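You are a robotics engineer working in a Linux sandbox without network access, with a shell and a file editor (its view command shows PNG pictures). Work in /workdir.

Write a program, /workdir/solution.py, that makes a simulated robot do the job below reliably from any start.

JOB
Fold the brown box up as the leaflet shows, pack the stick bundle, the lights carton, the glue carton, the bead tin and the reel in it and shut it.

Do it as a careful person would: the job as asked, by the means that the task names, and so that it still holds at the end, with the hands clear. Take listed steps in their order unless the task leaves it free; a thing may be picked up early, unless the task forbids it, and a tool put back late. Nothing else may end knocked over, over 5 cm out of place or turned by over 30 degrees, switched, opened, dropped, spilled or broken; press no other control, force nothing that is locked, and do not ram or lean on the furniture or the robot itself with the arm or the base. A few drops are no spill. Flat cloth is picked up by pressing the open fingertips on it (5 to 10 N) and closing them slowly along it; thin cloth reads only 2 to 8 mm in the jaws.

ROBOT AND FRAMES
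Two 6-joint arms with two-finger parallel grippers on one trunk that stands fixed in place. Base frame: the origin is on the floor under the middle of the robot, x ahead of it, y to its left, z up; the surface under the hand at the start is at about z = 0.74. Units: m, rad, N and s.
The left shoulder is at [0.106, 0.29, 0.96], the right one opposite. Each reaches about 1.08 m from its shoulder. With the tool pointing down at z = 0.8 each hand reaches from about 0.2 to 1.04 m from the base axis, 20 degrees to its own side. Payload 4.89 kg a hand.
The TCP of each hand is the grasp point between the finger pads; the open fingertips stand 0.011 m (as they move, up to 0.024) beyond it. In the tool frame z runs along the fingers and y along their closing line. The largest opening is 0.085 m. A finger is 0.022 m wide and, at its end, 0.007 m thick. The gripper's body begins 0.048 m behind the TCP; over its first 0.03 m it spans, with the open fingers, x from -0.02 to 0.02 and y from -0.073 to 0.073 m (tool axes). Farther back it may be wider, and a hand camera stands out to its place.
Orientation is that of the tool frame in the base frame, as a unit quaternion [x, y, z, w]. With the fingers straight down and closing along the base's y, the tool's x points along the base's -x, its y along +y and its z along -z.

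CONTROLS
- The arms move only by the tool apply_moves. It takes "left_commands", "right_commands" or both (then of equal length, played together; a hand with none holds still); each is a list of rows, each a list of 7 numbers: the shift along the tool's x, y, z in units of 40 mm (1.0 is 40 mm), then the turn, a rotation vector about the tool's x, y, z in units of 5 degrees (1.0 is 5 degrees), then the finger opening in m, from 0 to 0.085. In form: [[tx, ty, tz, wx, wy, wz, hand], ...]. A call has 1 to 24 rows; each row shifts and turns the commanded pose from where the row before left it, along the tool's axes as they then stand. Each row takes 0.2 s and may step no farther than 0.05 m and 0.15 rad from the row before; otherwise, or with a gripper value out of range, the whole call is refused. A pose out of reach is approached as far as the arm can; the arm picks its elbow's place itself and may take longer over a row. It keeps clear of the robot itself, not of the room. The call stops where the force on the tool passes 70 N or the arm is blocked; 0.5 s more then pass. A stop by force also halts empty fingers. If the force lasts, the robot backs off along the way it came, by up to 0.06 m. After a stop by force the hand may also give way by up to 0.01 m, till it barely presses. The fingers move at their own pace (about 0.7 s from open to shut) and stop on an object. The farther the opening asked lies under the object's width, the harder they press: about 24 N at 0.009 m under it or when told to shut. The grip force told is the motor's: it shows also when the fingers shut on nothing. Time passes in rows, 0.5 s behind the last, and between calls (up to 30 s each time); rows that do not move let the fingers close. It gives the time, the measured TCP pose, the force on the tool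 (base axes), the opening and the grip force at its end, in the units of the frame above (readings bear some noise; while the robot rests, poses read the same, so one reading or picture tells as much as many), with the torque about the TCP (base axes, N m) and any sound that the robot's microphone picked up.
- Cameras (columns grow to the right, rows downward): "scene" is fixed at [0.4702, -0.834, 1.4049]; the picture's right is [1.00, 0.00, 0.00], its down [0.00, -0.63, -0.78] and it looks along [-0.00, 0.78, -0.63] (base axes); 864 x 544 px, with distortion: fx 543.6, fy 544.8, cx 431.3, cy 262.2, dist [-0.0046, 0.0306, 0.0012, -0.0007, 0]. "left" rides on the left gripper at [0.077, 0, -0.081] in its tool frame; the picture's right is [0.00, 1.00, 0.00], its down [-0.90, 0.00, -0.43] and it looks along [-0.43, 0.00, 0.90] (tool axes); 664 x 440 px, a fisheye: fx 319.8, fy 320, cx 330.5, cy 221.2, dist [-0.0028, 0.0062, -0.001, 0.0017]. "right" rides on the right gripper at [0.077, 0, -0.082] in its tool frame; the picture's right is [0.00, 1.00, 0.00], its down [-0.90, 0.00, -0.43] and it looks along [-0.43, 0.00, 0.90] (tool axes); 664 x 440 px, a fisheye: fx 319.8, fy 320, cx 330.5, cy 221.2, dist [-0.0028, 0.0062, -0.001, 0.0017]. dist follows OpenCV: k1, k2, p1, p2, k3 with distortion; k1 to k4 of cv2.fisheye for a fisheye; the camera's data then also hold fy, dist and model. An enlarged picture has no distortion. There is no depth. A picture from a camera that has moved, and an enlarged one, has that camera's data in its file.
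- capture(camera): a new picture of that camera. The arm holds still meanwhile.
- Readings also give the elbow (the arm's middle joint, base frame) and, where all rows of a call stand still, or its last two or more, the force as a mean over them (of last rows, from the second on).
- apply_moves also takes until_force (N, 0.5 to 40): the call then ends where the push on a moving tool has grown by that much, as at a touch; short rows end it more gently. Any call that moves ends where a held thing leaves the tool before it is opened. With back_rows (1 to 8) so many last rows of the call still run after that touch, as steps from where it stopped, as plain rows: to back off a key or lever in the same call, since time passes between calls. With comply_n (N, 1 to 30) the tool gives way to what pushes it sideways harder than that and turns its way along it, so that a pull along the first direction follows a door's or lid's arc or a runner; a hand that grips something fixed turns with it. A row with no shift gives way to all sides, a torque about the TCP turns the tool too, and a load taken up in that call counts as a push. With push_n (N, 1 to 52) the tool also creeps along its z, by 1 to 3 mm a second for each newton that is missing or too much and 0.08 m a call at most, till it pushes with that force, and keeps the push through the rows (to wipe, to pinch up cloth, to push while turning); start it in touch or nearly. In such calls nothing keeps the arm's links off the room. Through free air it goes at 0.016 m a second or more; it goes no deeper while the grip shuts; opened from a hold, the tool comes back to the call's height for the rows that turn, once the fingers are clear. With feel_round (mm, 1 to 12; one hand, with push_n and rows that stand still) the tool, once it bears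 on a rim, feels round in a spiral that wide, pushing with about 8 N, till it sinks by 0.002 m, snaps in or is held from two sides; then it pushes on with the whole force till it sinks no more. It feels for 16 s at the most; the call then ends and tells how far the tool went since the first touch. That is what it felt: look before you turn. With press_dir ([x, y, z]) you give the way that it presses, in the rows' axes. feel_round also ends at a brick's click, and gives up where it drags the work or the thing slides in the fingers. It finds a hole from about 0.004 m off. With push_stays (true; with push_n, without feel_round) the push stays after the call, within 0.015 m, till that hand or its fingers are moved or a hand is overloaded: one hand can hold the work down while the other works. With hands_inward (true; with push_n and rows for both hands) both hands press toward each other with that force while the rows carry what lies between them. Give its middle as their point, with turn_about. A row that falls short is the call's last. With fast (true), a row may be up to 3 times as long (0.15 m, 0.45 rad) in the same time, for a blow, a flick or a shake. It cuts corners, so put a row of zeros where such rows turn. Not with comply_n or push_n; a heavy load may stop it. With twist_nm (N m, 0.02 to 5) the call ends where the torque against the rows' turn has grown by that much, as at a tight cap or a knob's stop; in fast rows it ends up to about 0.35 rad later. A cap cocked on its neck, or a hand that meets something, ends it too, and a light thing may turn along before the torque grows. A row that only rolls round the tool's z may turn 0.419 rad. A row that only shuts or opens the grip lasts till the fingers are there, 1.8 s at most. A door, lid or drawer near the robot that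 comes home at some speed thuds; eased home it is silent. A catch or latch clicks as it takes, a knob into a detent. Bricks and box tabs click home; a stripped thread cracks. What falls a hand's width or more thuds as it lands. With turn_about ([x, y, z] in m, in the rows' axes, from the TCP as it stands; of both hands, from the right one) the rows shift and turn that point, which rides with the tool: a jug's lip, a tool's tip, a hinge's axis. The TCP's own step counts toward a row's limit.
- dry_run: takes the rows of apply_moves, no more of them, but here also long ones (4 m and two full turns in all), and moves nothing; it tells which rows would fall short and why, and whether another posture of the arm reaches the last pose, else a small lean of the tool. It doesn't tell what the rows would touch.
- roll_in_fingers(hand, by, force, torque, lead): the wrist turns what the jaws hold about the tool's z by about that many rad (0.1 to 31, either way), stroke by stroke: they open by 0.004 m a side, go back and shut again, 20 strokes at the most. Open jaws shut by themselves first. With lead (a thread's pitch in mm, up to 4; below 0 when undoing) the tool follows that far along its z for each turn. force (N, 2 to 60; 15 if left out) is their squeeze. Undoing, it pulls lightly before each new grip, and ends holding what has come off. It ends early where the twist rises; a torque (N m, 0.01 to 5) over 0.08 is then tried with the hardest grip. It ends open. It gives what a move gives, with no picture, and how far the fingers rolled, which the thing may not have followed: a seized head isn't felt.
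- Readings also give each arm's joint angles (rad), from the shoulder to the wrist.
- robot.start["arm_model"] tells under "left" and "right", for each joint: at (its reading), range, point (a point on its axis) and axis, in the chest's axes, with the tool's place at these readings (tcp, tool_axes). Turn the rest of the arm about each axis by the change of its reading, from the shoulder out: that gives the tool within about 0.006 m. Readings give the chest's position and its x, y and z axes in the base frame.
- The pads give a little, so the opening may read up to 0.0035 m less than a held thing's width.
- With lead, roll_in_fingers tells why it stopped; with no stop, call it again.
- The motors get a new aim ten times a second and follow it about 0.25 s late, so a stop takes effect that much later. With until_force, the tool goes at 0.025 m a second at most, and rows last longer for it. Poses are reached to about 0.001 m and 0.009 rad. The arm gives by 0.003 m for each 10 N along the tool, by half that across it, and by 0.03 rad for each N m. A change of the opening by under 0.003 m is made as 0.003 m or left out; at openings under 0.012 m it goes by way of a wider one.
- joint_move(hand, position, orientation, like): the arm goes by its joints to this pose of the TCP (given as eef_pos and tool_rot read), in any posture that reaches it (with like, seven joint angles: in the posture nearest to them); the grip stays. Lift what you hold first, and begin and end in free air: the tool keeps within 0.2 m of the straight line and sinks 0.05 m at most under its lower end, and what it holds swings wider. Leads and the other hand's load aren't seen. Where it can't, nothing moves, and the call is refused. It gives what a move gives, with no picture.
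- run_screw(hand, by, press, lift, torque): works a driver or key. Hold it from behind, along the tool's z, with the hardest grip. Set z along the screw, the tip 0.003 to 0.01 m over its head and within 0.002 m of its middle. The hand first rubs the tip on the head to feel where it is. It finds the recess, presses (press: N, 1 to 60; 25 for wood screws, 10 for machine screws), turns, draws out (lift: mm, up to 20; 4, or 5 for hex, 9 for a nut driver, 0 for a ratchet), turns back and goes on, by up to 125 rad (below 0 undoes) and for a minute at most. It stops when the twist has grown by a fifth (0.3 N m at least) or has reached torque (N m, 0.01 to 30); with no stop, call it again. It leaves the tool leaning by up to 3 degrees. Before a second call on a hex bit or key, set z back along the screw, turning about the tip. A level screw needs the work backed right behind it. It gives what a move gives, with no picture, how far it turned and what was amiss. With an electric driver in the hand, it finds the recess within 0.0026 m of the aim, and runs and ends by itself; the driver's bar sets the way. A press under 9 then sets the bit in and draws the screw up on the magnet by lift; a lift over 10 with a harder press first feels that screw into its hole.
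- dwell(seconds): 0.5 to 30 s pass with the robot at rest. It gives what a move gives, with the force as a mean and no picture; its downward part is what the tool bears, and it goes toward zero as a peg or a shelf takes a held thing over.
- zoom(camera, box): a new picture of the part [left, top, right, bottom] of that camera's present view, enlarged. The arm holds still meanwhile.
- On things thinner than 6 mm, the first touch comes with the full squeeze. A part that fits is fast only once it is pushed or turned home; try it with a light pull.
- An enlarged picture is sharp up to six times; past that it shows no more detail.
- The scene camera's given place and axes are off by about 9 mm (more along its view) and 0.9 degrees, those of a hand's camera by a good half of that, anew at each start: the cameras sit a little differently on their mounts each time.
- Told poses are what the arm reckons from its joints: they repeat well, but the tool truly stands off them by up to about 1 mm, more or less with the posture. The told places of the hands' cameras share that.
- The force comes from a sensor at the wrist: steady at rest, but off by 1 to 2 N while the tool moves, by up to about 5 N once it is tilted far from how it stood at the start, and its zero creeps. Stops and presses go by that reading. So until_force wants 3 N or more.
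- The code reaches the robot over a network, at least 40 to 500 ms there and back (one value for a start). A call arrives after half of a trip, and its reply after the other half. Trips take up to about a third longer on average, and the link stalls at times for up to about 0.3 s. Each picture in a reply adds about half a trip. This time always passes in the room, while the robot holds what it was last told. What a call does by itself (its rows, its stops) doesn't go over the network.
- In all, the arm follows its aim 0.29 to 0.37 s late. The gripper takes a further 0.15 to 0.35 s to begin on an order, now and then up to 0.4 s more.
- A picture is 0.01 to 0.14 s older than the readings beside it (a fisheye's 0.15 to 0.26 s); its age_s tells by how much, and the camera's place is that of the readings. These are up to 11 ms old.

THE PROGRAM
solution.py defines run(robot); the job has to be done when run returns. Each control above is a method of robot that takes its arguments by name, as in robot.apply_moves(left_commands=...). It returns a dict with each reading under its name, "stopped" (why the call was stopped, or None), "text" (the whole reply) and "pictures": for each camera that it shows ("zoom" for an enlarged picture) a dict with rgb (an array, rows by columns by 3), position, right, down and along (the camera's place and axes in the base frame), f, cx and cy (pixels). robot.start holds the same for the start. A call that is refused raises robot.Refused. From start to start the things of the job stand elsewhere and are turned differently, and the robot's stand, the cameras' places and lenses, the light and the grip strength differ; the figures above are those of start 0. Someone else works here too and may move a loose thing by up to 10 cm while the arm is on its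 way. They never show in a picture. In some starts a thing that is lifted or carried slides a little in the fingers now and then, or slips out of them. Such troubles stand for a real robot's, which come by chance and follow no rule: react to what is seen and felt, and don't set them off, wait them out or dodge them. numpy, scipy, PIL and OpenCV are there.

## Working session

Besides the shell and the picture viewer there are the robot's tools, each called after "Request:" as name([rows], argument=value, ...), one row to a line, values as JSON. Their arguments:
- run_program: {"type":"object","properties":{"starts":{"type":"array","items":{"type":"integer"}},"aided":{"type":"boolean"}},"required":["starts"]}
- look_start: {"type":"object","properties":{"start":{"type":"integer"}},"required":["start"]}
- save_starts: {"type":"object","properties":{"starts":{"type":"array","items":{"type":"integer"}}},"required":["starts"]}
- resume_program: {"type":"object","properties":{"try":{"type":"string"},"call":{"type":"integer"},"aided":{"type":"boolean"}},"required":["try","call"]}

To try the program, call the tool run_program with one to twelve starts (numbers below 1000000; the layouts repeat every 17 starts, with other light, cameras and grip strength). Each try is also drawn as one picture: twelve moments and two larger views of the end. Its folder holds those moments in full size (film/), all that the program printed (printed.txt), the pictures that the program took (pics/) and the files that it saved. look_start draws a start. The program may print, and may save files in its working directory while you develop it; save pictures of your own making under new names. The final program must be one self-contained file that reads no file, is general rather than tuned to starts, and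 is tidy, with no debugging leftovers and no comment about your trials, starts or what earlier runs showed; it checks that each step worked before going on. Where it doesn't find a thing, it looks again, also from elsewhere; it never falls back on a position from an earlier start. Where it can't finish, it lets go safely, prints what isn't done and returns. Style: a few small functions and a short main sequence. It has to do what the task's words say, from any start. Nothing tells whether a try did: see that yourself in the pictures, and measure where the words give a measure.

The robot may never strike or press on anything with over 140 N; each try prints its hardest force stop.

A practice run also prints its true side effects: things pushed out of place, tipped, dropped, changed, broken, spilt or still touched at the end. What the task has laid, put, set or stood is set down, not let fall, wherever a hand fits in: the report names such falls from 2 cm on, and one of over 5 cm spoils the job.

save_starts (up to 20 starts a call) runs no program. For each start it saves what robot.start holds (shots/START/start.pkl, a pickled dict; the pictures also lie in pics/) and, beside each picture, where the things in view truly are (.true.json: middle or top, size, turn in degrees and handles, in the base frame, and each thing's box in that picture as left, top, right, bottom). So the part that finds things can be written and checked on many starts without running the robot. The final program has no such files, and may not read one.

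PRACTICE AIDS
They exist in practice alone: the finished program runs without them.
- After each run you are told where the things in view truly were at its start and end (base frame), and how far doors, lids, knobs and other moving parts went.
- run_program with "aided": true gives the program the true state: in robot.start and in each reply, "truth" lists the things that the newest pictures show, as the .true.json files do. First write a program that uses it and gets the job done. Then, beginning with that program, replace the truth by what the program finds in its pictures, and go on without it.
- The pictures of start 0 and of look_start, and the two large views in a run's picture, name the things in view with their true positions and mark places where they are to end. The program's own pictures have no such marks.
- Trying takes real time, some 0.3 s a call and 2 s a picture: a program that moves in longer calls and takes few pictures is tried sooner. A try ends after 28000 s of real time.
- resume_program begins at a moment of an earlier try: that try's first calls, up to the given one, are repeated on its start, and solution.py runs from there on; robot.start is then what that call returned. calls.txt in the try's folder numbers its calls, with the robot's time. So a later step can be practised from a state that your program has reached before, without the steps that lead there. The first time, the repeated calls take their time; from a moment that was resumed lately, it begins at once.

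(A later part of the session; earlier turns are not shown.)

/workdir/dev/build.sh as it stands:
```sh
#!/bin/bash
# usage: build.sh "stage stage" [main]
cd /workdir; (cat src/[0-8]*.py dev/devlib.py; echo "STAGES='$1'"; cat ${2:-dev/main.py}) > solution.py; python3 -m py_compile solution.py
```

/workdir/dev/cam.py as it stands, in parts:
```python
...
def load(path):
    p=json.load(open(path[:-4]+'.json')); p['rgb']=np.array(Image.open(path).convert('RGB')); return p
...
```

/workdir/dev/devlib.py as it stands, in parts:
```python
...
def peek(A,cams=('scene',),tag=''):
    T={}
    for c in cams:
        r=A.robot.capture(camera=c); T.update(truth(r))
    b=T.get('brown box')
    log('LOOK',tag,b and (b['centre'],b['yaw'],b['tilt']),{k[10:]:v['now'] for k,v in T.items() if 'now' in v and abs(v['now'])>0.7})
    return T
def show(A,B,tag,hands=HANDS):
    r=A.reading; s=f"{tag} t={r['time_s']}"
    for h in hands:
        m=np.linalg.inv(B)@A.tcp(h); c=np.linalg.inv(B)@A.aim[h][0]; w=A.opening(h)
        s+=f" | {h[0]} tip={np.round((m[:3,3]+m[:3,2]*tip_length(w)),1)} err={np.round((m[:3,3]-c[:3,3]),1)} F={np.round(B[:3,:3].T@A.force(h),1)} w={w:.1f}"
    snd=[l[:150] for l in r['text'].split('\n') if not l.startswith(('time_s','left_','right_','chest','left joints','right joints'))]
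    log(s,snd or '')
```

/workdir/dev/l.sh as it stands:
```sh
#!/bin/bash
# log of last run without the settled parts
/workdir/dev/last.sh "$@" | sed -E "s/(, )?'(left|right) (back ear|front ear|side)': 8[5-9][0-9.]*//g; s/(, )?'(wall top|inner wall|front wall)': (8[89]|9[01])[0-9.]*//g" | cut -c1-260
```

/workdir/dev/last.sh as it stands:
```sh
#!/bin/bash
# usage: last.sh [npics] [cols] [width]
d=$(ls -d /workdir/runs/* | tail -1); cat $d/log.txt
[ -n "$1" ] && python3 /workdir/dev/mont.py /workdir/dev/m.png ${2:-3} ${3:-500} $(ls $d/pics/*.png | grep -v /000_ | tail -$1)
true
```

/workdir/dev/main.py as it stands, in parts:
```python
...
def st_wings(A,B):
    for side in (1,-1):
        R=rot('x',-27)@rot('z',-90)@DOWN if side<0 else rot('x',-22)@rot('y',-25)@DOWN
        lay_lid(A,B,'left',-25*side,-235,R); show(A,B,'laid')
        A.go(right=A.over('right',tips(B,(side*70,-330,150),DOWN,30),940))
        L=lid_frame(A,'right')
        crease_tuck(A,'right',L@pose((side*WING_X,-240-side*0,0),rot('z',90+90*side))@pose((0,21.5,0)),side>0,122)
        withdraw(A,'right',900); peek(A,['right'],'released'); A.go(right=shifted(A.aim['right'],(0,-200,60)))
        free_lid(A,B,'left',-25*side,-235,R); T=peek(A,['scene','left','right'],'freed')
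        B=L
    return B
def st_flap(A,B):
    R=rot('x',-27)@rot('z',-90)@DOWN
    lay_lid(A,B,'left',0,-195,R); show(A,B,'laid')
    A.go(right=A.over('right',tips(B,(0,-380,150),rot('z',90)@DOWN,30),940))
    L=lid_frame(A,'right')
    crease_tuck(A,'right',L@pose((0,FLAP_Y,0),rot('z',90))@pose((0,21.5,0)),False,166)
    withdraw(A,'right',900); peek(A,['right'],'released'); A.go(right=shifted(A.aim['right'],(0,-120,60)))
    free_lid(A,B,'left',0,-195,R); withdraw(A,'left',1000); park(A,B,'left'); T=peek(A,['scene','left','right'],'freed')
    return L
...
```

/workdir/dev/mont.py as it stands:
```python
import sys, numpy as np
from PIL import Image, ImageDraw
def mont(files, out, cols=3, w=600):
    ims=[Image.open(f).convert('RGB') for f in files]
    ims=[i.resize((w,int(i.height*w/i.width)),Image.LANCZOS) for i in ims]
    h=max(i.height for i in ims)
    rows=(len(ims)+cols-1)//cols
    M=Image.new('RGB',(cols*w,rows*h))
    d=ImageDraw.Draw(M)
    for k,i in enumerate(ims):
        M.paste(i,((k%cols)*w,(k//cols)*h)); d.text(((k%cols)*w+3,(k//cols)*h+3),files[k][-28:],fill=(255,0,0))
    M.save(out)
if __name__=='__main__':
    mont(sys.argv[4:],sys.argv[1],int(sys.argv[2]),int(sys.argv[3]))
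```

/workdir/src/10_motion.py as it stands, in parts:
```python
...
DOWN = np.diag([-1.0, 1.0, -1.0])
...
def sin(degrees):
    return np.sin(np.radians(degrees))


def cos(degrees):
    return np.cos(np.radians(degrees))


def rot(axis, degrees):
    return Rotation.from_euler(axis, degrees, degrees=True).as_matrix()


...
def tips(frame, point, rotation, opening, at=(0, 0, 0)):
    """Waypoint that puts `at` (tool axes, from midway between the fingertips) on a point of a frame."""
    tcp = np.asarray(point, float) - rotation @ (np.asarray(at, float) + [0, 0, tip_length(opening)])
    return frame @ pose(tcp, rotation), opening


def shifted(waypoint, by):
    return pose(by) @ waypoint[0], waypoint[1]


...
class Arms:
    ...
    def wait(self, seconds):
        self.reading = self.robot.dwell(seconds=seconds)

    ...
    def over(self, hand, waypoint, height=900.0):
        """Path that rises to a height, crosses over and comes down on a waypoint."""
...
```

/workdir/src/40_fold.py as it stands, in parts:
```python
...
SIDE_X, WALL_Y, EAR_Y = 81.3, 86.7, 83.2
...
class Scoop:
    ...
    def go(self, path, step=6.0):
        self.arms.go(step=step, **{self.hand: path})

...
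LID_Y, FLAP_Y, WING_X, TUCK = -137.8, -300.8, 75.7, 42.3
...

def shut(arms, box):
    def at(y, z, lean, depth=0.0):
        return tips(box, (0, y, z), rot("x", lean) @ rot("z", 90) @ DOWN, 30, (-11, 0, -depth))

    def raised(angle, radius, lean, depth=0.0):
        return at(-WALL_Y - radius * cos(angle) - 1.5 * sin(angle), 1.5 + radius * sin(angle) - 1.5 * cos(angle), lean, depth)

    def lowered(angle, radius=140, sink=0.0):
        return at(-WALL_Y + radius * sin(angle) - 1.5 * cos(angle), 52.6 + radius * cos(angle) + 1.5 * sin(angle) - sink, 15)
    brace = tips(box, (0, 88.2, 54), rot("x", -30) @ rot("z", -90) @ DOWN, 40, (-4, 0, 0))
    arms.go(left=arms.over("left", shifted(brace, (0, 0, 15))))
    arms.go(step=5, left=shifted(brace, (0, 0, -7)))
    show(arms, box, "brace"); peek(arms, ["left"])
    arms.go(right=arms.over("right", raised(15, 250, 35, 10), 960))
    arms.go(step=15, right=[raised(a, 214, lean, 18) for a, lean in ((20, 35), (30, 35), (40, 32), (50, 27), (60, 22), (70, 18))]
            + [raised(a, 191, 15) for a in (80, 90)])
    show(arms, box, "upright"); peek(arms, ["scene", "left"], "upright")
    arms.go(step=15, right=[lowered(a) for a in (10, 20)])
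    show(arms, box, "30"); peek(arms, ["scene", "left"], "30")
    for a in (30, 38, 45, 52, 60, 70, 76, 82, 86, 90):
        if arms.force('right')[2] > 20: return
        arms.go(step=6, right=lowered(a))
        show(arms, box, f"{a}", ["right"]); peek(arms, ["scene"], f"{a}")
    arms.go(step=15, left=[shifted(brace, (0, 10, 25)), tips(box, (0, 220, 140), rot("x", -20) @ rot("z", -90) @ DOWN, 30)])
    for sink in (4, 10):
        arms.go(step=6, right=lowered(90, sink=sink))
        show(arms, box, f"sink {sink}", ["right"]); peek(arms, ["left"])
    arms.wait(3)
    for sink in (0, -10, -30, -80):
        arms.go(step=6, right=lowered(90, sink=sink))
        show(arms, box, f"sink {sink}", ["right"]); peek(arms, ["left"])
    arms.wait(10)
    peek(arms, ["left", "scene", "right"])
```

Request:
resume_program(try="020_start10", call=180, aided=true)

```text
start 10: the program ran to its end; ended at 575 s after 100 calls; force stops 0; side effects: kit box front is still touched; kit box roll is still touched; kit box lid is still touched; picture: runs/029_start10/film.png
truly, at the start (base frame, m): brown box middle [0.464, -0.13, 0.741], turned 179.0 degrees; stick bundle middle [0.568, 0.344, 0.754], turned -45.0 degrees; brown box inside top [0.464, -0.132, 0.743], turned 179.0 degrees; lights carton middle [0.517, 0.293, 0.754], turned -45.0 degrees; glue carton middle [0.471, 0.246, 0.753], turned -45.0 degrees; bead tin middle [0.394, 0.228, 0.753], turned -45.0 degrees; reel middle [0.454, 0.169, 0.754], turned -45.0 degrees; brown box left side middle [0.571, -0.131, 0.741], turned to -0.0 degrees (shut 90.0, open 0.0); brown box left back ear middle [0.57, -0.243, 0.741], turned to 0.0 degrees (shut 90.0, open 0.0); brown box left front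 ear middle [0.572, -0.019, 0.741], turned to -0.0 degrees (shut 90.0, open 0.0); brown box back wall middle [0.463, -0.242, 0.741], turned to -0.0 degrees (shut 90.0, open 0.0); brown box leaflet middle [0.779, -0.181, 0.873], turned -104.0 degrees; brown box front wall middle [0.465, -0.018, 0.741], turned to -0.0 degrees (shut 90.0, open 0.0); brown box wall top middle [0.465, 0.011, 0.741], turned to -0.0 degrees (shut 90.0, open 0.0); brown box right side middle [0.356, -0.129, 0.741], turned to -0.0 degrees (shut 90.0, open 0.0); brown box inner wall middle [0.465, 0.04, 0.741], turned to -0.0 degrees (shut 90.0, open 0.0)
truly, at the end (base frame, m): brown box middle [0.47, -0.132, 0.743], turned -179.0 degrees; stick bundle middle [0.568, 0.344, 0.754], turned -45.0 degrees; lights carton middle [0.517, 0.293, 0.754], turned -45.0 degrees; glue carton middle [0.471, 0.246, 0.753], turned -45.0 degrees; bead tin middle [0.394, 0.228, 0.753], turned -45.0 degrees; reel middle [0.454, 0.169, 0.754], turned -45.0 degrees; brown box wall top middle [0.469, -0.048, 0.794], turned to 72.2 degrees (shut 90.0, open 0.0); brown box front wall middle [0.469, -0.045, 0.767], turned to 89.8 degrees (shut 90.0, open 0.0); brown box inner wall middle [0.469, -0.052, 0.769], turned to 106.6 degrees (shut 90.0, open 0.0); brown box lid middle [0.47, -0.156, 0.851], turned to 44.2 degrees (shut 90.0, open 0.0); brown box left lid wing middle [0.559, -0.142, 0.841], turned to 52.7 degrees (shut 90.0, open 0.0); brown box right lid wing middle [0.381, -0.144, 0.841], turned to 52.7 degrees (shut 90.0, open 0.0); brown box right side middle [0.388, -0.133, 0.768], turned to 88.0 degrees (shut 90.0, open 0.0); brown box left side middle [0.553, -0.131, 0.768], turned to 87.9 degrees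 (shut 90.0, open 0.0); brown box back wall middle [0.471, -0.218, 0.77], turned to 92.2 degrees (shut 90.0, open 0.0); brown box left back ear middle [0.533, -0.195, 0.77], turned to 133.8 degrees (shut 90.0, open 0.0)
truly, parts that move: brown box left side turns from 90 (shut) to 0 (open) degrees: -0 at the start, -0 to 89.4 on the way, 87.9 at the end; brown box left back ear turns from 90 (shut) to 0 (open) degrees: 0 at the start, 0 to 133.8 on the way, 133.8 at the end; brown box left front ear turns from 90 (shut) to 0 (open) degrees: -0 at the start, -0 to 89.6 on the way, 89.6 at the end; brown box back wall turns from 90 (shut) to 0 (open) degrees: -0 at the start, -0 to 92.2 on the way, 92.2 at the end; brown box front wall turns from 90 (shut) to 0 (open) degrees: -0 at the start, -0 to 90.3 on the way, 89.8 at the end; brown box wall top turns from 90 (shut) to 0 (open) degrees: -0 at the start, -0 to 88.6 on the way, 72.2 at the end; brown box right side turns from 90 (shut) to 0 (open) degrees: -0 at the start, -0 to 89.4 on the way, 88 at the end; brown box inner wall turns from 90 (shut) to 0 (open) degrees: -0 at the start, -0 to 106.6 on the way, 106.6 at the end
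```

```bash
cd /workdir && dev/l.sh 16 4 450 | sed -n '/= shut/,$p'
```

```text
===== shut t 549.9
LOOK  ([0.469, -0.133, 0.741], -179.0, 0) {'lid flap': 98.7, 'right lid wing': 69.1, 'left lid wing': 70.3}
brace t=556.1 | l tip=[-0.6 90.4 50.5] err=[-0.6 -1.1  5.3] F=[-1.8  0.8 12.6] w=40.7 | r tip=[  -0.7 -445.5  195.6] err=[-0.1 -0.6 -0.7] F=[ 0.4 -0.   0.5] w=29.9 
LOOK  ([0.469, -0.133, 0.741], -179.0, 0) {, 'lid flap': 98.7, 'back wall': 29.3}
upright t=564.8 | l tip=[-0.6 90.8 50.3] err=[-0.5 -0.7  5.1] F=[-1.5  1.6 12.6] w=40.7 | r tip=[  -0.1 -100.   188.7] err=[-0.1 -1.2 -1. ] F=[-0.2  0.3 -0.3] w=29.9 
LOOK upright ([0.47, -0.133, 0.742], -179.0, 0) {, 'lid flap': 98.7, 'lid': 8.3, 'right lid wing': 69.1, 'back wall': 83.4, 'left lid wing': 70.3}
30 t=566.5 | l tip=[-0.6 90.8 50.2] err=[-0.5 -0.7  5. ] F=[-1.8  1.4 12.5] w=40.7 | r tip=[ -0.2 -52.  181. ] err=[-0.1 -1.2 -0.8] F=[ 0.3 -0.3  0.7] w=29.9 
LOOK 30 ([0.47, -0.133, 0.742], -179.0, 0) {, 'lid flap': 98.7, 'lid': 18.6, 'right lid wing': 69.1, 'left lid wing': 70.3}
30 t=568.5 | r tip=[ -0.2 -29.8 170.5] err=[-0.1 -1.2 -1.3] F=[ 0.7 -0.6  0.9] w=29.9 
LOOK 30 ([0.47, -0.133, 0.742], -179.0, 0) {, 'lid flap': 98.7, 'lid': 28.9, 'right lid wing': 69.1, 'left lid wing': 70.3}
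38 t=570.1 | r tip=[  0.2 -13.5 160. ] err=[ 0.3 -1.2 -1. ] F=[ 0.5 -0.3  0.8] w=29.9 
LOOK 38 ([0.47, -0.133, 0.742], -179.0, 0) {, 'lid flap': 98.7, 'lid': 37.0, 'right lid wing': 69.1, 'left lid wing': 70.3}
45 t=571.6 | r tip=[  0.2  -2.6 154.4] err=[ 0.2 -3.2  4.5] F=[-1.1 -6.6 13.4] w=31.0 
LOOK 45 ([0.47, -0.133, 0.743], -179.0, 1) {, 'lid flap': 98.7, 'lid': 41.1, 'right lid wing': 68.0, 'left lid wing': 68.9}
52 t=574.0 | r tip=[  1.4   5.7 151.2] err=[ 1.4 -6.4 13.9] F=[ -3.2 -18.9  35.8] w=32.0 
LOOK 52 ([0.47, -0.133, 0.744], -179.0, 2) {'wall top': 75.1, 'inner wall': 103.8, 'lid flap': 98.7, 'lid': 42.4, 'left lid wing': 58.7, 'right lid wing': 58.4}
LOOK  ([0.47, -0.133, 0.744], -179.0, 2) {'wall top': 74.6, 'inner wall': 104.3, 'lid flap': 98.7, 'lid': 42.4, 'left lid wing': 58.1, 'right lid wing': 57.9}
```

```bash
cd /workdir
python3 - <<'EOF'
s=open('src/40_fold.py').read()
s=s.replace("for sink in (4, 10):","for sink in (4, 10, 16):").replace("for a in (30, 38, 45, 52, 60, 70, 76, 82, 86, 90)","for a in (30, 45, 60, 70, 73, 76, 79, 82, 86, 90)").replace("[2] > 20: return","[2] > 12: return")
open('src/40_fold.py','w').write(s)
s=open('dev/main.py').read()
s=s.replace("side>0,122)","side>0,154)").replace("False,166)","False,160)")
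open('dev/main.py','w').write(s)
EOF
dev/build.sh "wings flap shut"
```

```text
(no output)
```

Request:
resume_program(try="020_start10", call=180, aided=true)

```text
start 10: the program ran to its end; ended at 615 s after 133 calls; force stops 0; side effects: kit box lid is still touched; picture: runs/030_start10/film.png
truly, at the start (base frame, m): brown box middle [0.464, -0.13, 0.741], turned 179.0 degrees; stick bundle middle [0.568, 0.344, 0.754], turned -45.0 degrees; brown box inside top [0.464, -0.132, 0.743], turned 179.0 degrees; lights carton middle [0.517, 0.293, 0.754], turned -45.0 degrees; glue carton middle [0.471, 0.246, 0.753], turned -45.0 degrees; bead tin middle [0.394, 0.228, 0.753], turned -45.0 degrees; reel middle [0.454, 0.169, 0.754], turned -45.0 degrees; brown box left side middle [0.571, -0.131, 0.741], turned to -0.0 degrees (shut 90.0, open 0.0); brown box left back ear middle [0.57, -0.243, 0.741], turned to 0.0 degrees (shut 90.0, open 0.0); brown box left front ear middle [0.572, -0.019, 0.741], turned to -0.0 degrees (shut 90.0, open 0.0); brown box back wall middle [0.463, -0.242, 0.741], turned to -0.0 degrees (shut 90.0, open 0.0); brown box leaflet middle [0.779, -0.181, 0.873], turned -104.0 degrees; brown box front wall middle [0.465, -0.018, 0.741], turned to -0.0 degrees (shut 90.0, open 0.0); brown box wall top middle [0.465, 0.011, 0.741], turned to -0.0 degrees (shut 90.0, open 0.0); brown box right side middle [0.356, -0.129, 0.741], turned to -0.0 degrees (shut 90.0, open 0.0); brown box inner wall middle [0.465, 0.04, 0.741], turned to -0.0 degrees (shut 90.0, open 0.0)
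truly, at the end (base frame, m): brown box middle [0.471, -0.132, 0.741], turned -179.0 degrees; stick bundle middle [0.568, 0.344, 0.754], turned -45.0 degrees; brown box inside top [0.471, -0.134, 0.743], turned -179.0 degrees; lights carton middle [0.517, 0.293, 0.754], turned -45.0 degrees; glue carton middle [0.471, 0.246, 0.753], turned -45.0 degrees; bead tin middle [0.394, 0.228, 0.753], turned -45.0 degrees; reel middle [0.454, 0.169, 0.754], turned -45.0 degrees; brown box lid flap middle [0.47, -0.074, 0.853], turned to 96.0 degrees (shut 90.0, open 0.0); brown box lid middle [0.471, -0.153, 0.832], turned to 66.6 degrees (shut 90.0, open 0.0); brown box wall top middle [0.469, -0.049, 0.793], turned to 88.3 degrees (shut 90.0, open 0.0); brown box right lid wing middle [0.394, -0.142, 0.817], turned to 90.1 degrees (shut 90.0, open 0.0); brown box left lid wing middle [0.548, -0.14, 0.817], turned to 89.8 degrees (shut 90.0, open 0.0); brown box inner wall middle [0.469, -0.053, 0.768], turned to 90.9 degrees (shut 90.0, open 0.0); brown box front wall middle [0.469, -0.045, 0.767], turned to 89.4 degrees (shut 90.0, open 0.0); brown box right side middle [0.389, -0.133, 0.767], turned to 89.5 degrees (shut 90.0, open 0.0); brown box left side middle [0.552, -0.131, 0.767], turned to 89.5 degrees (shut 90.0, open 0.0)
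truly, parts that move: brown box left side turns from 90 (shut) to 0 (open) degrees: -0 at the start, -0 to 89.5 on the way, 89.5 at the end; brown box left back ear turns from 90 (shut) to 0 (open) degrees: 0 at the start, 0 to 86.9 on the way, 86.2 at the end; brown box left front ear turns from 90 (shut) to 0 (open) degrees: -0 at the start, -0 to -0 on the way, -0 at the end; brown box back wall turns from 90 (shut) to 0 (open) degrees: -0 at the start, -0 to 90.5 on the way, 83.9 at the end; brown box front wall turns from 90 (shut) to 0 (open) degrees: -0 at the start, -0 to 89.8 on the way, 89.4 at the end; brown box wall top turns from 90 (shut) to 0 (open) degrees: -0 at the start, -0 to 88.6 on the way, 88.3 at the end; brown box right side turns from 90 (shut) to 0 (open) degrees: -0 at the start, -0 to 89.5 on the way, 89.5 at the end; brown box inner wall turns from 90 (shut) to 0 (open) degrees: -0 at the start, -0 to 90.9 on the way, 90.9 at the end
```

```bash
cd /workdir && dev/l.sh 16 4 450 | sed -n '/= shut/,$p'
```

```text
===== shut t 552.0
LOOK  ([0.47, -0.133, 0.741], -179.0, 0) {'lid flap': 96.2, 'right lid wing': 90.2, 'left lid wing': 89.9}
brace t=558.2 | l tip=[-0.7 90.9 50.6] err=[-0.7 -0.6  5.4] F=[-2.3  0.4 13.1] w=40.7 | r tip=[  -2.3 -448.2  194.5] err=[-0.2 -0.1 -1.8] F=[0.2 0.6 0.1] w=29.9 
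LOOK  ([0.47, -0.133, 0.741], -179.0, 0) {, 'lid flap': 96.2, 'back wall': 29.3}
upright t=566.7 | l tip=[-0.5 91.2 50.5] err=[-0.5 -0.3  5.3] F=[-1.9  1.4 12.5] w=40.7 | r tip=[ -0.3 -99.5 187.7] err=[-0.4 -0.6 -2. ] F=[ 0.4  0.5 -0.1] w=29.9 
LOOK upright ([0.47, -0.133, 0.742], -179.0, 0) {, 'lid flap': 96.2, 'lid': 8.2, 'right lid wing': 90.2, 'back wall': 83.5}
30 t=568.5 | l tip=[-0.5 91.3 50.3] err=[-0.5 -0.2  5.2] F=[-1.8  1.3 12.5] w=40.3 | r tip=[  0.3 -51.5 179.9] err=[ 0.3 -0.6 -1.9] F=[-0.3 -0.8  1. ] w=30.2 
LOOK 30 ([0.47, -0.133, 0.742], -179.0, 0) {, 'lid flap': 96.2, 'lid': 18.9, 'right lid wing': 90.2, 'back wall': 90.5, 'left lid wing': 89.9}
30 t=570.4 | r tip=[  0.2 -29.1 169.8] err=[ 0.1 -0.5 -2. ] F=[ 0.8 -0.6  0.8] w=29.9 
LOOK 30 ([0.47, -0.133, 0.742], -179.0, 0) {, 'lid flap': 96.2, 'lid': 29.1, 'right lid wing': 90.2, 'left lid wing': 89.9}
45 t=572.7 | r tip=[ -0.3  -0.2 147.4] err=[-0.3 -0.8 -2.4] F=[ 0.6 -0.1  0.7] w=29.9 
LOOK 45 ([0.47, -0.133, 0.742], -179.0, 0) {, 'lid flap': 96.2, 'lid': 44.6, 'right lid wing': 90.2, 'left lid wing': 89.9}
60 t=574.9 | r tip=[  0.1  21.9 119. ] err=[ 0.  -1.2 -2.1] F=[ 0.3 -0.2  0.5] w=29.9 
LOOK 60 ([0.47, -0.133, 0.742], -179.0, 0) {, 'lid flap': 96.2, 'lid': 59.8, 'right lid wing': 90.2, 'left lid wing': 89.9}
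70 t=576.9 | r tip=[ 0.4 32.  96.9] err=[ 0.3 -1.7 -2.2] F=[0.5 0.2 0.9] w=29.9 
LOOK 70 ([0.47, -0.133, 0.741], -179.0, 0) {, 'lid flap': 96.2, 'lid': 70.0, 'right lid wing': 90.2, 'left lid wing': 89.9}
73 t=578.1 | r tip=[ 0.1 34.6 89.7] err=[ 0.1 -1.5 -2.4] F=[0.2 0.3 1. ] w=29.9 
LOOK 73 ([0.47, -0.133, 0.741], -179.0, 0) {, 'lid flap': 96.2, 'lid': 73.2, 'right lid wing': 90.2, 'left lid wing': 89.9}
76 t=579.4 | r tip=[ 0.3 36.1 86.2] err=[ 0.3 -2.   1.1] F=[-1.1 -2.9  8.9] w=30.2 
LOOK 76 ([0.47, -0.133, 0.741], -179.0, 0) {, 'lid flap': 96.2, 'lid': 74.6, 'right lid wing': 90.2, 'left lid wing': 89.9}
79 t=580.6 | r tip=[ 0.1 39.  76.1] err=[ 0.  -0.8 -1.9] F=[0.1 0.6 1. ] w=29.9 
LOOK 79 ([0.47, -0.133, 0.741], -179.0, 0) {, 'lid flap': 96.4, 'lid': 80.0, 'right lid wing': 90.2, 'left lid wing': 89.9}
82 t=581.9 | r tip=[ 0.2 39.9 68.6] err=[ 0.2 -1.2 -2.1] F=[0.  0.1 1.1] w=29.9 
LOOK 82 ([0.47, -0.133, 0.741], -179.0, 0) {, 'lid flap': 96.2, 'lid': 83.6, 'right lid wing': 90.2, 'left lid wing': 89.9}
86 t=583.1 | r tip=[-0.2 41.5 58.8] err=[-0.3 -0.7 -2.2] F=[0.3 0.7 0.6] w=29.9 
LOOK 86 ([0.47, -0.133, 0.741], -179.0, 0) {, 'lid flap': 96.1, 'lid': 88.5, 'right lid wing': 90.2, 'left lid wing': 89.9}
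90 t=584.3 | r tip=[-0.3 41.6 51.3] err=[-0.4 -1.   0. ] F=[-0.4  0.3  7. ] w=29.9 
LOOK 90 ([0.47, -0.133, 0.741], -179.0, 0) {, 'lid': 92.0, 'lid flap': 96.7, 'right lid wing': 90.2, 'left lid wing': 89.9}
sink 4 t=588.5 | r tip=[ 0.1 41.7 50.9] err=[ 0.  -0.9  3.5] F=[-2.5  0.1 18.6] w=31.3 
LOOK  ([0.47, -0.133, 0.741], -179.0, 0) {'lid': 92.0, 'lid flap': 96.8, 'right lid wing': 90.1, 'back wall': 90.5}
sink 10 t=590.6 | r tip=[ 0.8 41.9 50.9] err=[ 0.9 -0.7  9.4] F=[-6.1 -0.7 32.4] w=32.8 
LOOK  ([0.47, -0.133, 0.741], -179.0, 0) {'lid': 92.0, 'lid flap': 97.3, 'right lid wing': 90.1, 'back wall': 90.5}
sink 16 t=591.9 | r tip=[ 1.  41.9 50.7] err=[ 1.1 -0.7 15.1] F=[-4.9 -1.  46.5] w=33.1 
LOOK  ([0.47, -0.133, 0.741], -179.0, 0) {'lid': 92.0, 'lid flap': 97.8, 'right lid wing': 90.1, 'back wall': 90.5}
sink 0 t=596.8 | r tip=[ 0.3 41.5 51.1] err=[ 0.3 -1.1 -0.2] F=[-1.4  0.2  7.4] w=29.9 
LOOK  ([0.47, -0.133, 0.741], -179.0, 0) {'lid': 92.1, 'lid flap': 99.5, 'right lid wing': 90.1, 'back wall': 90.5}
STOP stopped in row 2 (right hand): the held thing left the tool; the commanded pose is now the measured one
sink -10 t=598.9 | r tip=[ 0.  43.1 61.3] err=[0.1 0.5 0.1] F=[0.3 0.7 0.1] w=29.5 
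LOOK  ([0.471, -0.133, 0.741], -179.0, 0) {'lid': 88.2, 'lid flap': 96.1, 'right lid wing': 90.1, 'back wall': 89.6}
sink -30 t=600.5 | r tip=[-0.1 42.7 81. ] err=[-0.1  0.1 -0.2] F=[ 0.2  1.1 -0.2] w=29.5 
LOOK  ([0.471, -0.133, 0.741], -179.0, 0) {'lid flap': 96.1, 'lid': 82.1, 'right lid wing': 90.1, 'left lid wing': 89.8}
sink -80 t=603.1 | r tip=[ -0.4  42.1 131.6] err=[-0.4 -0.5  0.4] F=[-0.3  0.3  0.1] w=29.5 
LOOK  ([0.471, -0.132, 0.741], -179.0, 0) {'lid flap': 96.1, 'lid': 66.5, 'right lid wing': 90.1, 'back wall': 83.9}
LOOK  ([0.471, -0.132, 0.741], -179.0, 0) {'lid flap': 96.1, 'lid': 66.6, 'right lid wing': 90.1, 'back wall': 83.9, 'left lid wing': 89.8}
LOOK  ([0.471, -0.132, 0.741], -179.0, 0) {'lid flap': 96.1, 'lid': 66.6, 'right lid wing': 90.1, 'left lid wing': 89.8}
```

```bash
cd /workdir
python3 - <<'EOF'
s=open('src/40_fold.py').read()
s=s[:s.index('def shut(')]+'''def shut(arms, box):
    """The right hand lowers the lid with one finger and backs the box with the other; the left tucks the flap in."""
    def finger(y, z, lean, opening, out=6.5, depth=0.0):
        return tips(box, (0, y, z), rot("x", lean) @ DOWN, opening, (0, opening / 2 + out, -depth))

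    def raised(angle, radius, lean, opening, *where):
        return finger(-WALL_Y - radius * cos(angle) - 1.5 * sin(angle), 1.5 + radius * sin(angle) - 1.5 * cos(angle),
                      lean, opening, *where)

    def lowered(angle, radius=75.5, lean=30):
        return finger(-WALL_Y + radius * sin(angle) - 1.5 * cos(angle), 52.6 + radius * cos(angle) + 1.5 * sin(angle),
                      lean, 85, 6.5 if angle + lean < 90 else 0)

    def front(y, z, lean, edge=-11):
        return tips(box, (0, y, z), rot("x", -lean) @ rot("z", -90) @ DOWN, 40, (edge, 0, 0))
    arms.go(left=arms.over("left", front(88.2, 69, 33, -4)))
    arms.go(step=5, left=front(88.2, 47, 33, -4))
    arms.go(right=arms.over("right", raised(15, 250, 35, 0, 12, 10), 960))
    arms.go(step=15, right=[raised(a, 214, 35, 0, 12, 20) for a in range(20, 71, 10)]
            + [raised(80, 195, 40, 30), raised(90, 185, 40, 60)])
    show(arms, box, "upright"); peek(arms, ["scene"], "upright")
    arms.go(step=10, right=[lowered(*at) for at in ((8, 115, 40), (16, 95, 38), (25, 80, 35), (35, 75, 32), (45,), (56,))])
    show(arms, box, "56"); peek(arms, ["scene", "left"], "56")
    arms.go(step=10, left=[front(100, 66, 33, -4), front(125, 75, 8)])
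    arms.go(step=5, right=[lowered(62), lowered(69)])
    show(arms, box, "69"); peek(arms, ["scene", "left"], "69")
    arms.go(step=6, left=[front(y, z, 8) for y, z in ((102, 75), (90, 66), (80, 62), (71, 61))])
    show(arms, box, "tucked"); peek(arms, ["scene", "left"], "tucked")
    arms.go(step=3, right=[lowered(76), lowered(80)], left=[front(72, 61, 8), front(76, 61, 12)])
    show(arms, box, "80"); peek(arms, ["scene", "left"], "80")
    arms.go(step=10, left=[front(90, 64, 12), front(90, 100, 8), front(50, 100, 8)])
    show(arms, box, "free"); peek(arms, ["scene", "left"], "free")
    for z in (70, 60, 55, 50):
        arms.go(step=6, left=front(50, z, 8))
        show(arms, box, f"z{z}"); peek(arms, ["left"])
    arms.go(step=10, right=shifted(arms.aim["right"], box[:3, :3] @ (0, -15, 30)))
    arms.go(right=shifted(arms.aim["right"], box[:3, :3] @ (0, -100, 100)))
    arms.wait(8)
    arms.go(step=10, left=[front(50, 100, 8), front(150, 200, 8)])
    for _ in range(4):
        peek(arms, ["left", "scene"])
        arms.wait(15)
'''
open('src/40_fold.py','w').write(s)
s=open('dev/main.py').read()
s=s.replace("side>0,154)","side>0,158)").replace("False,160)","False,100)")
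open('dev/main.py','w').write(s)
EOF
dev/build.sh "wings flap shut"
```

```text
(no output)
```

Request:
resume_program(try="020_start10", call=180, aided=true)

```text
start 10: the program ran to its end; ended at 671 s after 127 calls; force stops 0; side effects: none; picture: runs/031_start10/film.png
truly, at the start (base frame, m): brown box middle [0.464, -0.13, 0.741], turned 179.0 degrees; stick bundle middle [0.568, 0.344, 0.754], turned -45.0 degrees; brown box inside top [0.464, -0.132, 0.743], turned 179.0 degrees; lights carton middle [0.517, 0.293, 0.754], turned -45.0 degrees; glue carton middle [0.471, 0.246, 0.753], turned -45.0 degrees; bead tin middle [0.394, 0.228, 0.753], turned -45.0 degrees; reel middle [0.454, 0.169, 0.754], turned -45.0 degrees; brown box left side middle [0.571, -0.131, 0.741], turned to -0.0 degrees (shut 90.0, open 0.0); brown box left back ear middle [0.57, -0.243, 0.741], turned to 0.0 degrees (shut 90.0, open 0.0); brown box left front ear middle [0.572, -0.019, 0.741], turned to -0.0 degrees (shut 90.0, open 0.0); brown box back wall middle [0.463, -0.242, 0.741], turned to -0.0 degrees (shut 90.0, open 0.0); brown box leaflet middle [0.779, -0.181, 0.873], turned -104.0 degrees; brown box front wall middle [0.465, -0.018, 0.741], turned to -0.0 degrees (shut 90.0, open 0.0); brown box wall top middle [0.465, 0.011, 0.741], turned to -0.0 degrees (shut 90.0, open 0.0); brown box right side middle [0.356, -0.129, 0.741], turned to -0.0 degrees (shut 90.0, open 0.0); brown box inner wall middle [0.465, 0.04, 0.741], turned to -0.0 degrees (shut 90.0, open 0.0)
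truly, at the end (base frame, m): brown box middle [0.47, -0.121, 0.741], turned -179.0 degrees; stick bundle middle [0.568, 0.344, 0.754], turned -45.0 degrees; lights carton middle [0.517, 0.293, 0.754], turned -45.0 degrees; glue carton middle [0.471, 0.246, 0.753], turned -45.0 degrees; bead tin middle [0.394, 0.228, 0.753], turned -45.0 degrees; reel middle [0.454, 0.169, 0.754], turned -45.0 degrees; brown box wall top middle [0.469, -0.038, 0.793], turned to 88.2 degrees (shut 90.0, open 0.0); brown box back wall middle [0.471, -0.209, 0.767], turned to 87.7 degrees (shut 90.0, open 0.0); brown box right back ear middle [0.418, -0.205, 0.767], turned to 89.5 degrees (shut 90.0, open 0.0); brown box front wall middle [0.469, -0.034, 0.767], turned to 89.4 degrees (shut 90.0, open 0.0); brown box inner wall middle [0.469, -0.042, 0.768], turned to 91.0 degrees (shut 90.0, open 0.0); brown box lid flap middle [0.469, -0.046, 0.765], turned to 85.1 degrees (shut 90.0, open 0.0); brown box right front ear middle [0.417, -0.038, 0.767], turned to 89.6 degrees (shut 90.0, open 0.0); brown box lid middle [0.47, -0.128, 0.789], turned to 94.6 degrees (shut 90.0, open 0.0); brown box right lid wing middle [0.394, -0.127, 0.769], turned to 92.1 degrees (shut 90.0, open 0.0); brown box right side middle [0.389, -0.122, 0.767], turned to 89.7 degrees (shut 90.0, open 0.0)
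truly, parts that move: brown box left side turns from 90 (shut) to 0 (open) degrees: -0 at the start, -0 to 89.7 on the way, 89.7 at the end; brown box left back ear turns from 90 (shut) to 0 (open) degrees: 0 at the start, 0 to 90.1 on the way, 89.5 at the end; brown box left front ear turns from 90 (shut) to 0 (open) degrees: -0 at the start, -0 to 89.6 on the way, 89.6 at the end; brown box back wall turns from 90 (shut) to 0 (open) degrees: -0 at the start, -0 to 90.5 on the way, 87.7 at the end; brown box front wall turns from 90 (shut) to 0 (open) degrees: -0 at the start, -0 to 90 on the way, 89.4 at the end; brown box wall top turns from 90 (shut) to 0 (open) degrees: -0 at the start, -0 to 88.6 on the way, 88.2 at the end; brown box right side turns from 90 (shut) to 0 (open) degrees: -0 at the start, -0 to 89.7 on the way, 89.7 at the end; brown box inner wall turns from 90 (shut) to 0 (open) degrees: -0 at the start, -0 to 91 on the way, 91 at the end
```

```bash
cd /workdir && dev/l.sh 24 4 450 | sed -n '/= shut/,$p' | sed -E "s/(, )?'(left|right) lid wing': 9[1-6][0-9.]*//g"
```

```text
===== shut t 551.1
LOOK  ([0.47, -0.133, 0.741], -179.0, 0) {'lid flap': 55.8}
upright t=567.8 | l tip=[-0.9 91.4 49.8] err=[-0.9  0.   4.8] F=[-1.5  1.3 11.6] w=40.3 | r tip=[   0.1 -116.6  161.7] err=[ 0.2 -0.3 -1.4] F=[0.7 0.6 0.4] w=60.5 
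LOOK upright ([0.47, -0.133, 0.741], -179.0, 0) {, 'lid': 8.9, 'lid flap': 55.8}
56 t=571.6 | l tip=[-0.8 91.3 49.6] err=[-0.8 -0.1  4.6] F=[-1.6  0.8 10.8] w=40.3 | r tip=[  0.4 -67.8  70.7] err=[ 0.4 -0.4 -1. ] F=[ 1.  -0.1  1.3] w=85.3 
LOOK 56 ([0.47, -0.133, 0.741], -179.0, 0) {, 'back wall': 90.5, 'lid': 55.0, 'left back ear': 90.1, 'right back ear': 90.1, 'lid flap': 55.8}
69 t=575.7 | l tip=[ -1.2 135.2  73.8] err=[-1.1 -0.5  0.3] F=[-0.2 -0.7 -0.9] w=40.0 | r tip=[  0.6 -54.   59.5] err=[ 0.7 -0.5 -0.4] F=[1.  0.4 1.8] w=85.3 
LOOK 69 ([0.47, -0.123, 0.741], -179.0, 0) {'back wall': 90.5, 'lid flap': 55.7, 'lid': 64.5, 'left back ear': 90.0, 'right back ear': 90.0}
tucked t=578.8 | l tip=[-1.5 81.7 58.9] err=[-1.5 -0.  -0.5] F=[ 0.2  1.6 -3.1] w=39.6 | r tip=[  0.9 -54.6  61.9] err=[ 0.9 -1.   1.7] F=[-0.1 -1.6  6.4] w=86.0 
LOOK tucked ([0.47, -0.123, 0.741], -179.0, 0) {'lid flap': 110.2, 'back wall': 89.2, 'lid': 63.6}
80 t=581.0 | l tip=[-1.5 86.3 58.3] err=[-1.5 -0.5 -0.4] F=[-0.1  1.6 -2.7] w=39.6 | r tip=[  0.6 -50.3  47.6] err=[ 0.6 -0.7  1. ] F=[-1.  -0.9  6.7] w=86.4 
LOOK 80 ([0.47, -0.123, 0.741], -179.0, 0) {'lid flap': 114.3, 'back wall': 88.1, 'lid': 77.7}
free t=584.1 | l tip=[-1.4 59.8 97.8] err=[-1.3 -1.1 -0.7] F=[ 0.4 -0.4 -0.8] w=40.0 | r tip=[  0.7 -50.   45.4] err=[ 0.7 -0.6 -0.7] F=[-0.1  0.6  2.1] w=85.3 
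LOOK free ([0.47, -0.121, 0.741], -179.0, 0) {'back wall': 89.2, 'lid flap': 95.3, 'lid': 78.4}
z70 t=586.3 | l tip=[-1.1 60.  68.9] err=[-1.  -0.9  0.4] F=[ 0.2 -0.2  0.2] w=40.0 | r tip=[  1.1 -50.1  44.4] err=[ 1.1 -0.6 -1.7] F=[0.1 1.4 0. ] w=85.3 
LOOK  ([0.47, -0.121, 0.741], -179.0, 0) {'back wall': 87.1, 'lid flap': 90.5, 'lid': 87.7}
z60 t=587.5 | l tip=[-1.2 60.  58.1] err=[-1.1 -0.9 -0.4] F=[-0.2 -1.   1.1] w=40.0 | r tip=[  1.1 -50.1  44.4] err=[ 1.1 -0.6 -1.7] F=[0.1 1.4 0.2] w=85.3 
LOOK  ([0.47, -0.121, 0.741], -179.0, 0) {'back wall': 87.5, 'lid flap': 88.0, 'lid': 91.6}
z55 t=588.5 | l tip=[-1.3 59.9 53.7] err=[-1.2 -1.   0.2] F=[0. 0. 1.] w=40.0 | r tip=[  1.1 -50.1  44.4] err=[ 1.1 -0.6 -1.7] F=[ 0.1  1.  -0.2] w=85.3 
LOOK  ([0.47, -0.121, 0.741], -179.0, 0) {'back wall': 87.6, 'lid flap': 86.5, 'lid': 93.2}
z50 t=589.6 | l tip=[-1.1 60.  49.4] err=[-1.  -0.8  0.9] F=[-0.7 -0.5  2.1] w=40.0 | r tip=[  1.  -50.   44.4] err=[ 1.  -0.6 -1.7] F=[ 0.1  1.3 -0.1] w=85.3 
LOOK  ([0.47, -0.121, 0.741], -179.0, 0) {'back wall': 87.7, 'lid flap': 85.1, 'lid': 94.6}
LOOK  ([0.47, -0.121, 0.741], -179.0, 0) {, 'back wall': 87.7, 'lid flap': 85.1, 'lid': 94.6}
LOOK  ([0.47, -0.121, 0.741], -179.0, 0) {, 'back wall': 87.7, 'lid flap': 85.1, 'lid': 94.6}
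LOOK  ([0.47, -0.121, 0.741], -179.0, 0) {, 'back wall': 87.7, 'lid flap': 85.1, 'lid': 94.6}
LOOK  ([0.47, -0.121, 0.741], -179.0, 0) {, 'back wall': 87.7, 'lid flap': 85.1, 'lid': 94.6}
LOOK  ([0.47, -0.121, 0.741], -179.0, 0) {, 'back wall': 87.7, 'lid flap': 85.1, 'lid': 94.6}
```

```bash
cd /workdir
cp src/40_fold.py dev/fold_run031.py; cp dev/main.py dev/main_run031.py
python3 dev/mont.py dev/m.png 5 380 $(for n in 0 1 2 3 4 5 6 7 8 9 10 11 12 13 14 15 16; do ls shots/$n/pics/*right.png; done) $(for n in 5 9 11; do ls shots/$n/pics/*left.png; done); python3 -c "
import json
for n in range(17):
    T={}
    for c in ('scene','left','right'):
        import glob
        for t in json.load(open(glob.glob(f'shots/{n}/pics/*{c}.true.json')[0])): T[t['name']]=t
    f=lambda k:(T[k]['centre'],T[k]['yaw']) if k in T else None
    print(n,f('brown box'),f('brown box leaflet'),f('green picking tray'))
print(T['brown box leaflet'])
"
```

```text
Traceback (most recent call last):
  File "<string>", line 7, in <module>
    for t in json.load(open(glob.glob(f'shots/{n}/pics/*{c}.true.json')[0])): T[t['name']]=t
                                                                                ~^^^^^^^^
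TypeError: string indices must be integers, not 'str'
```

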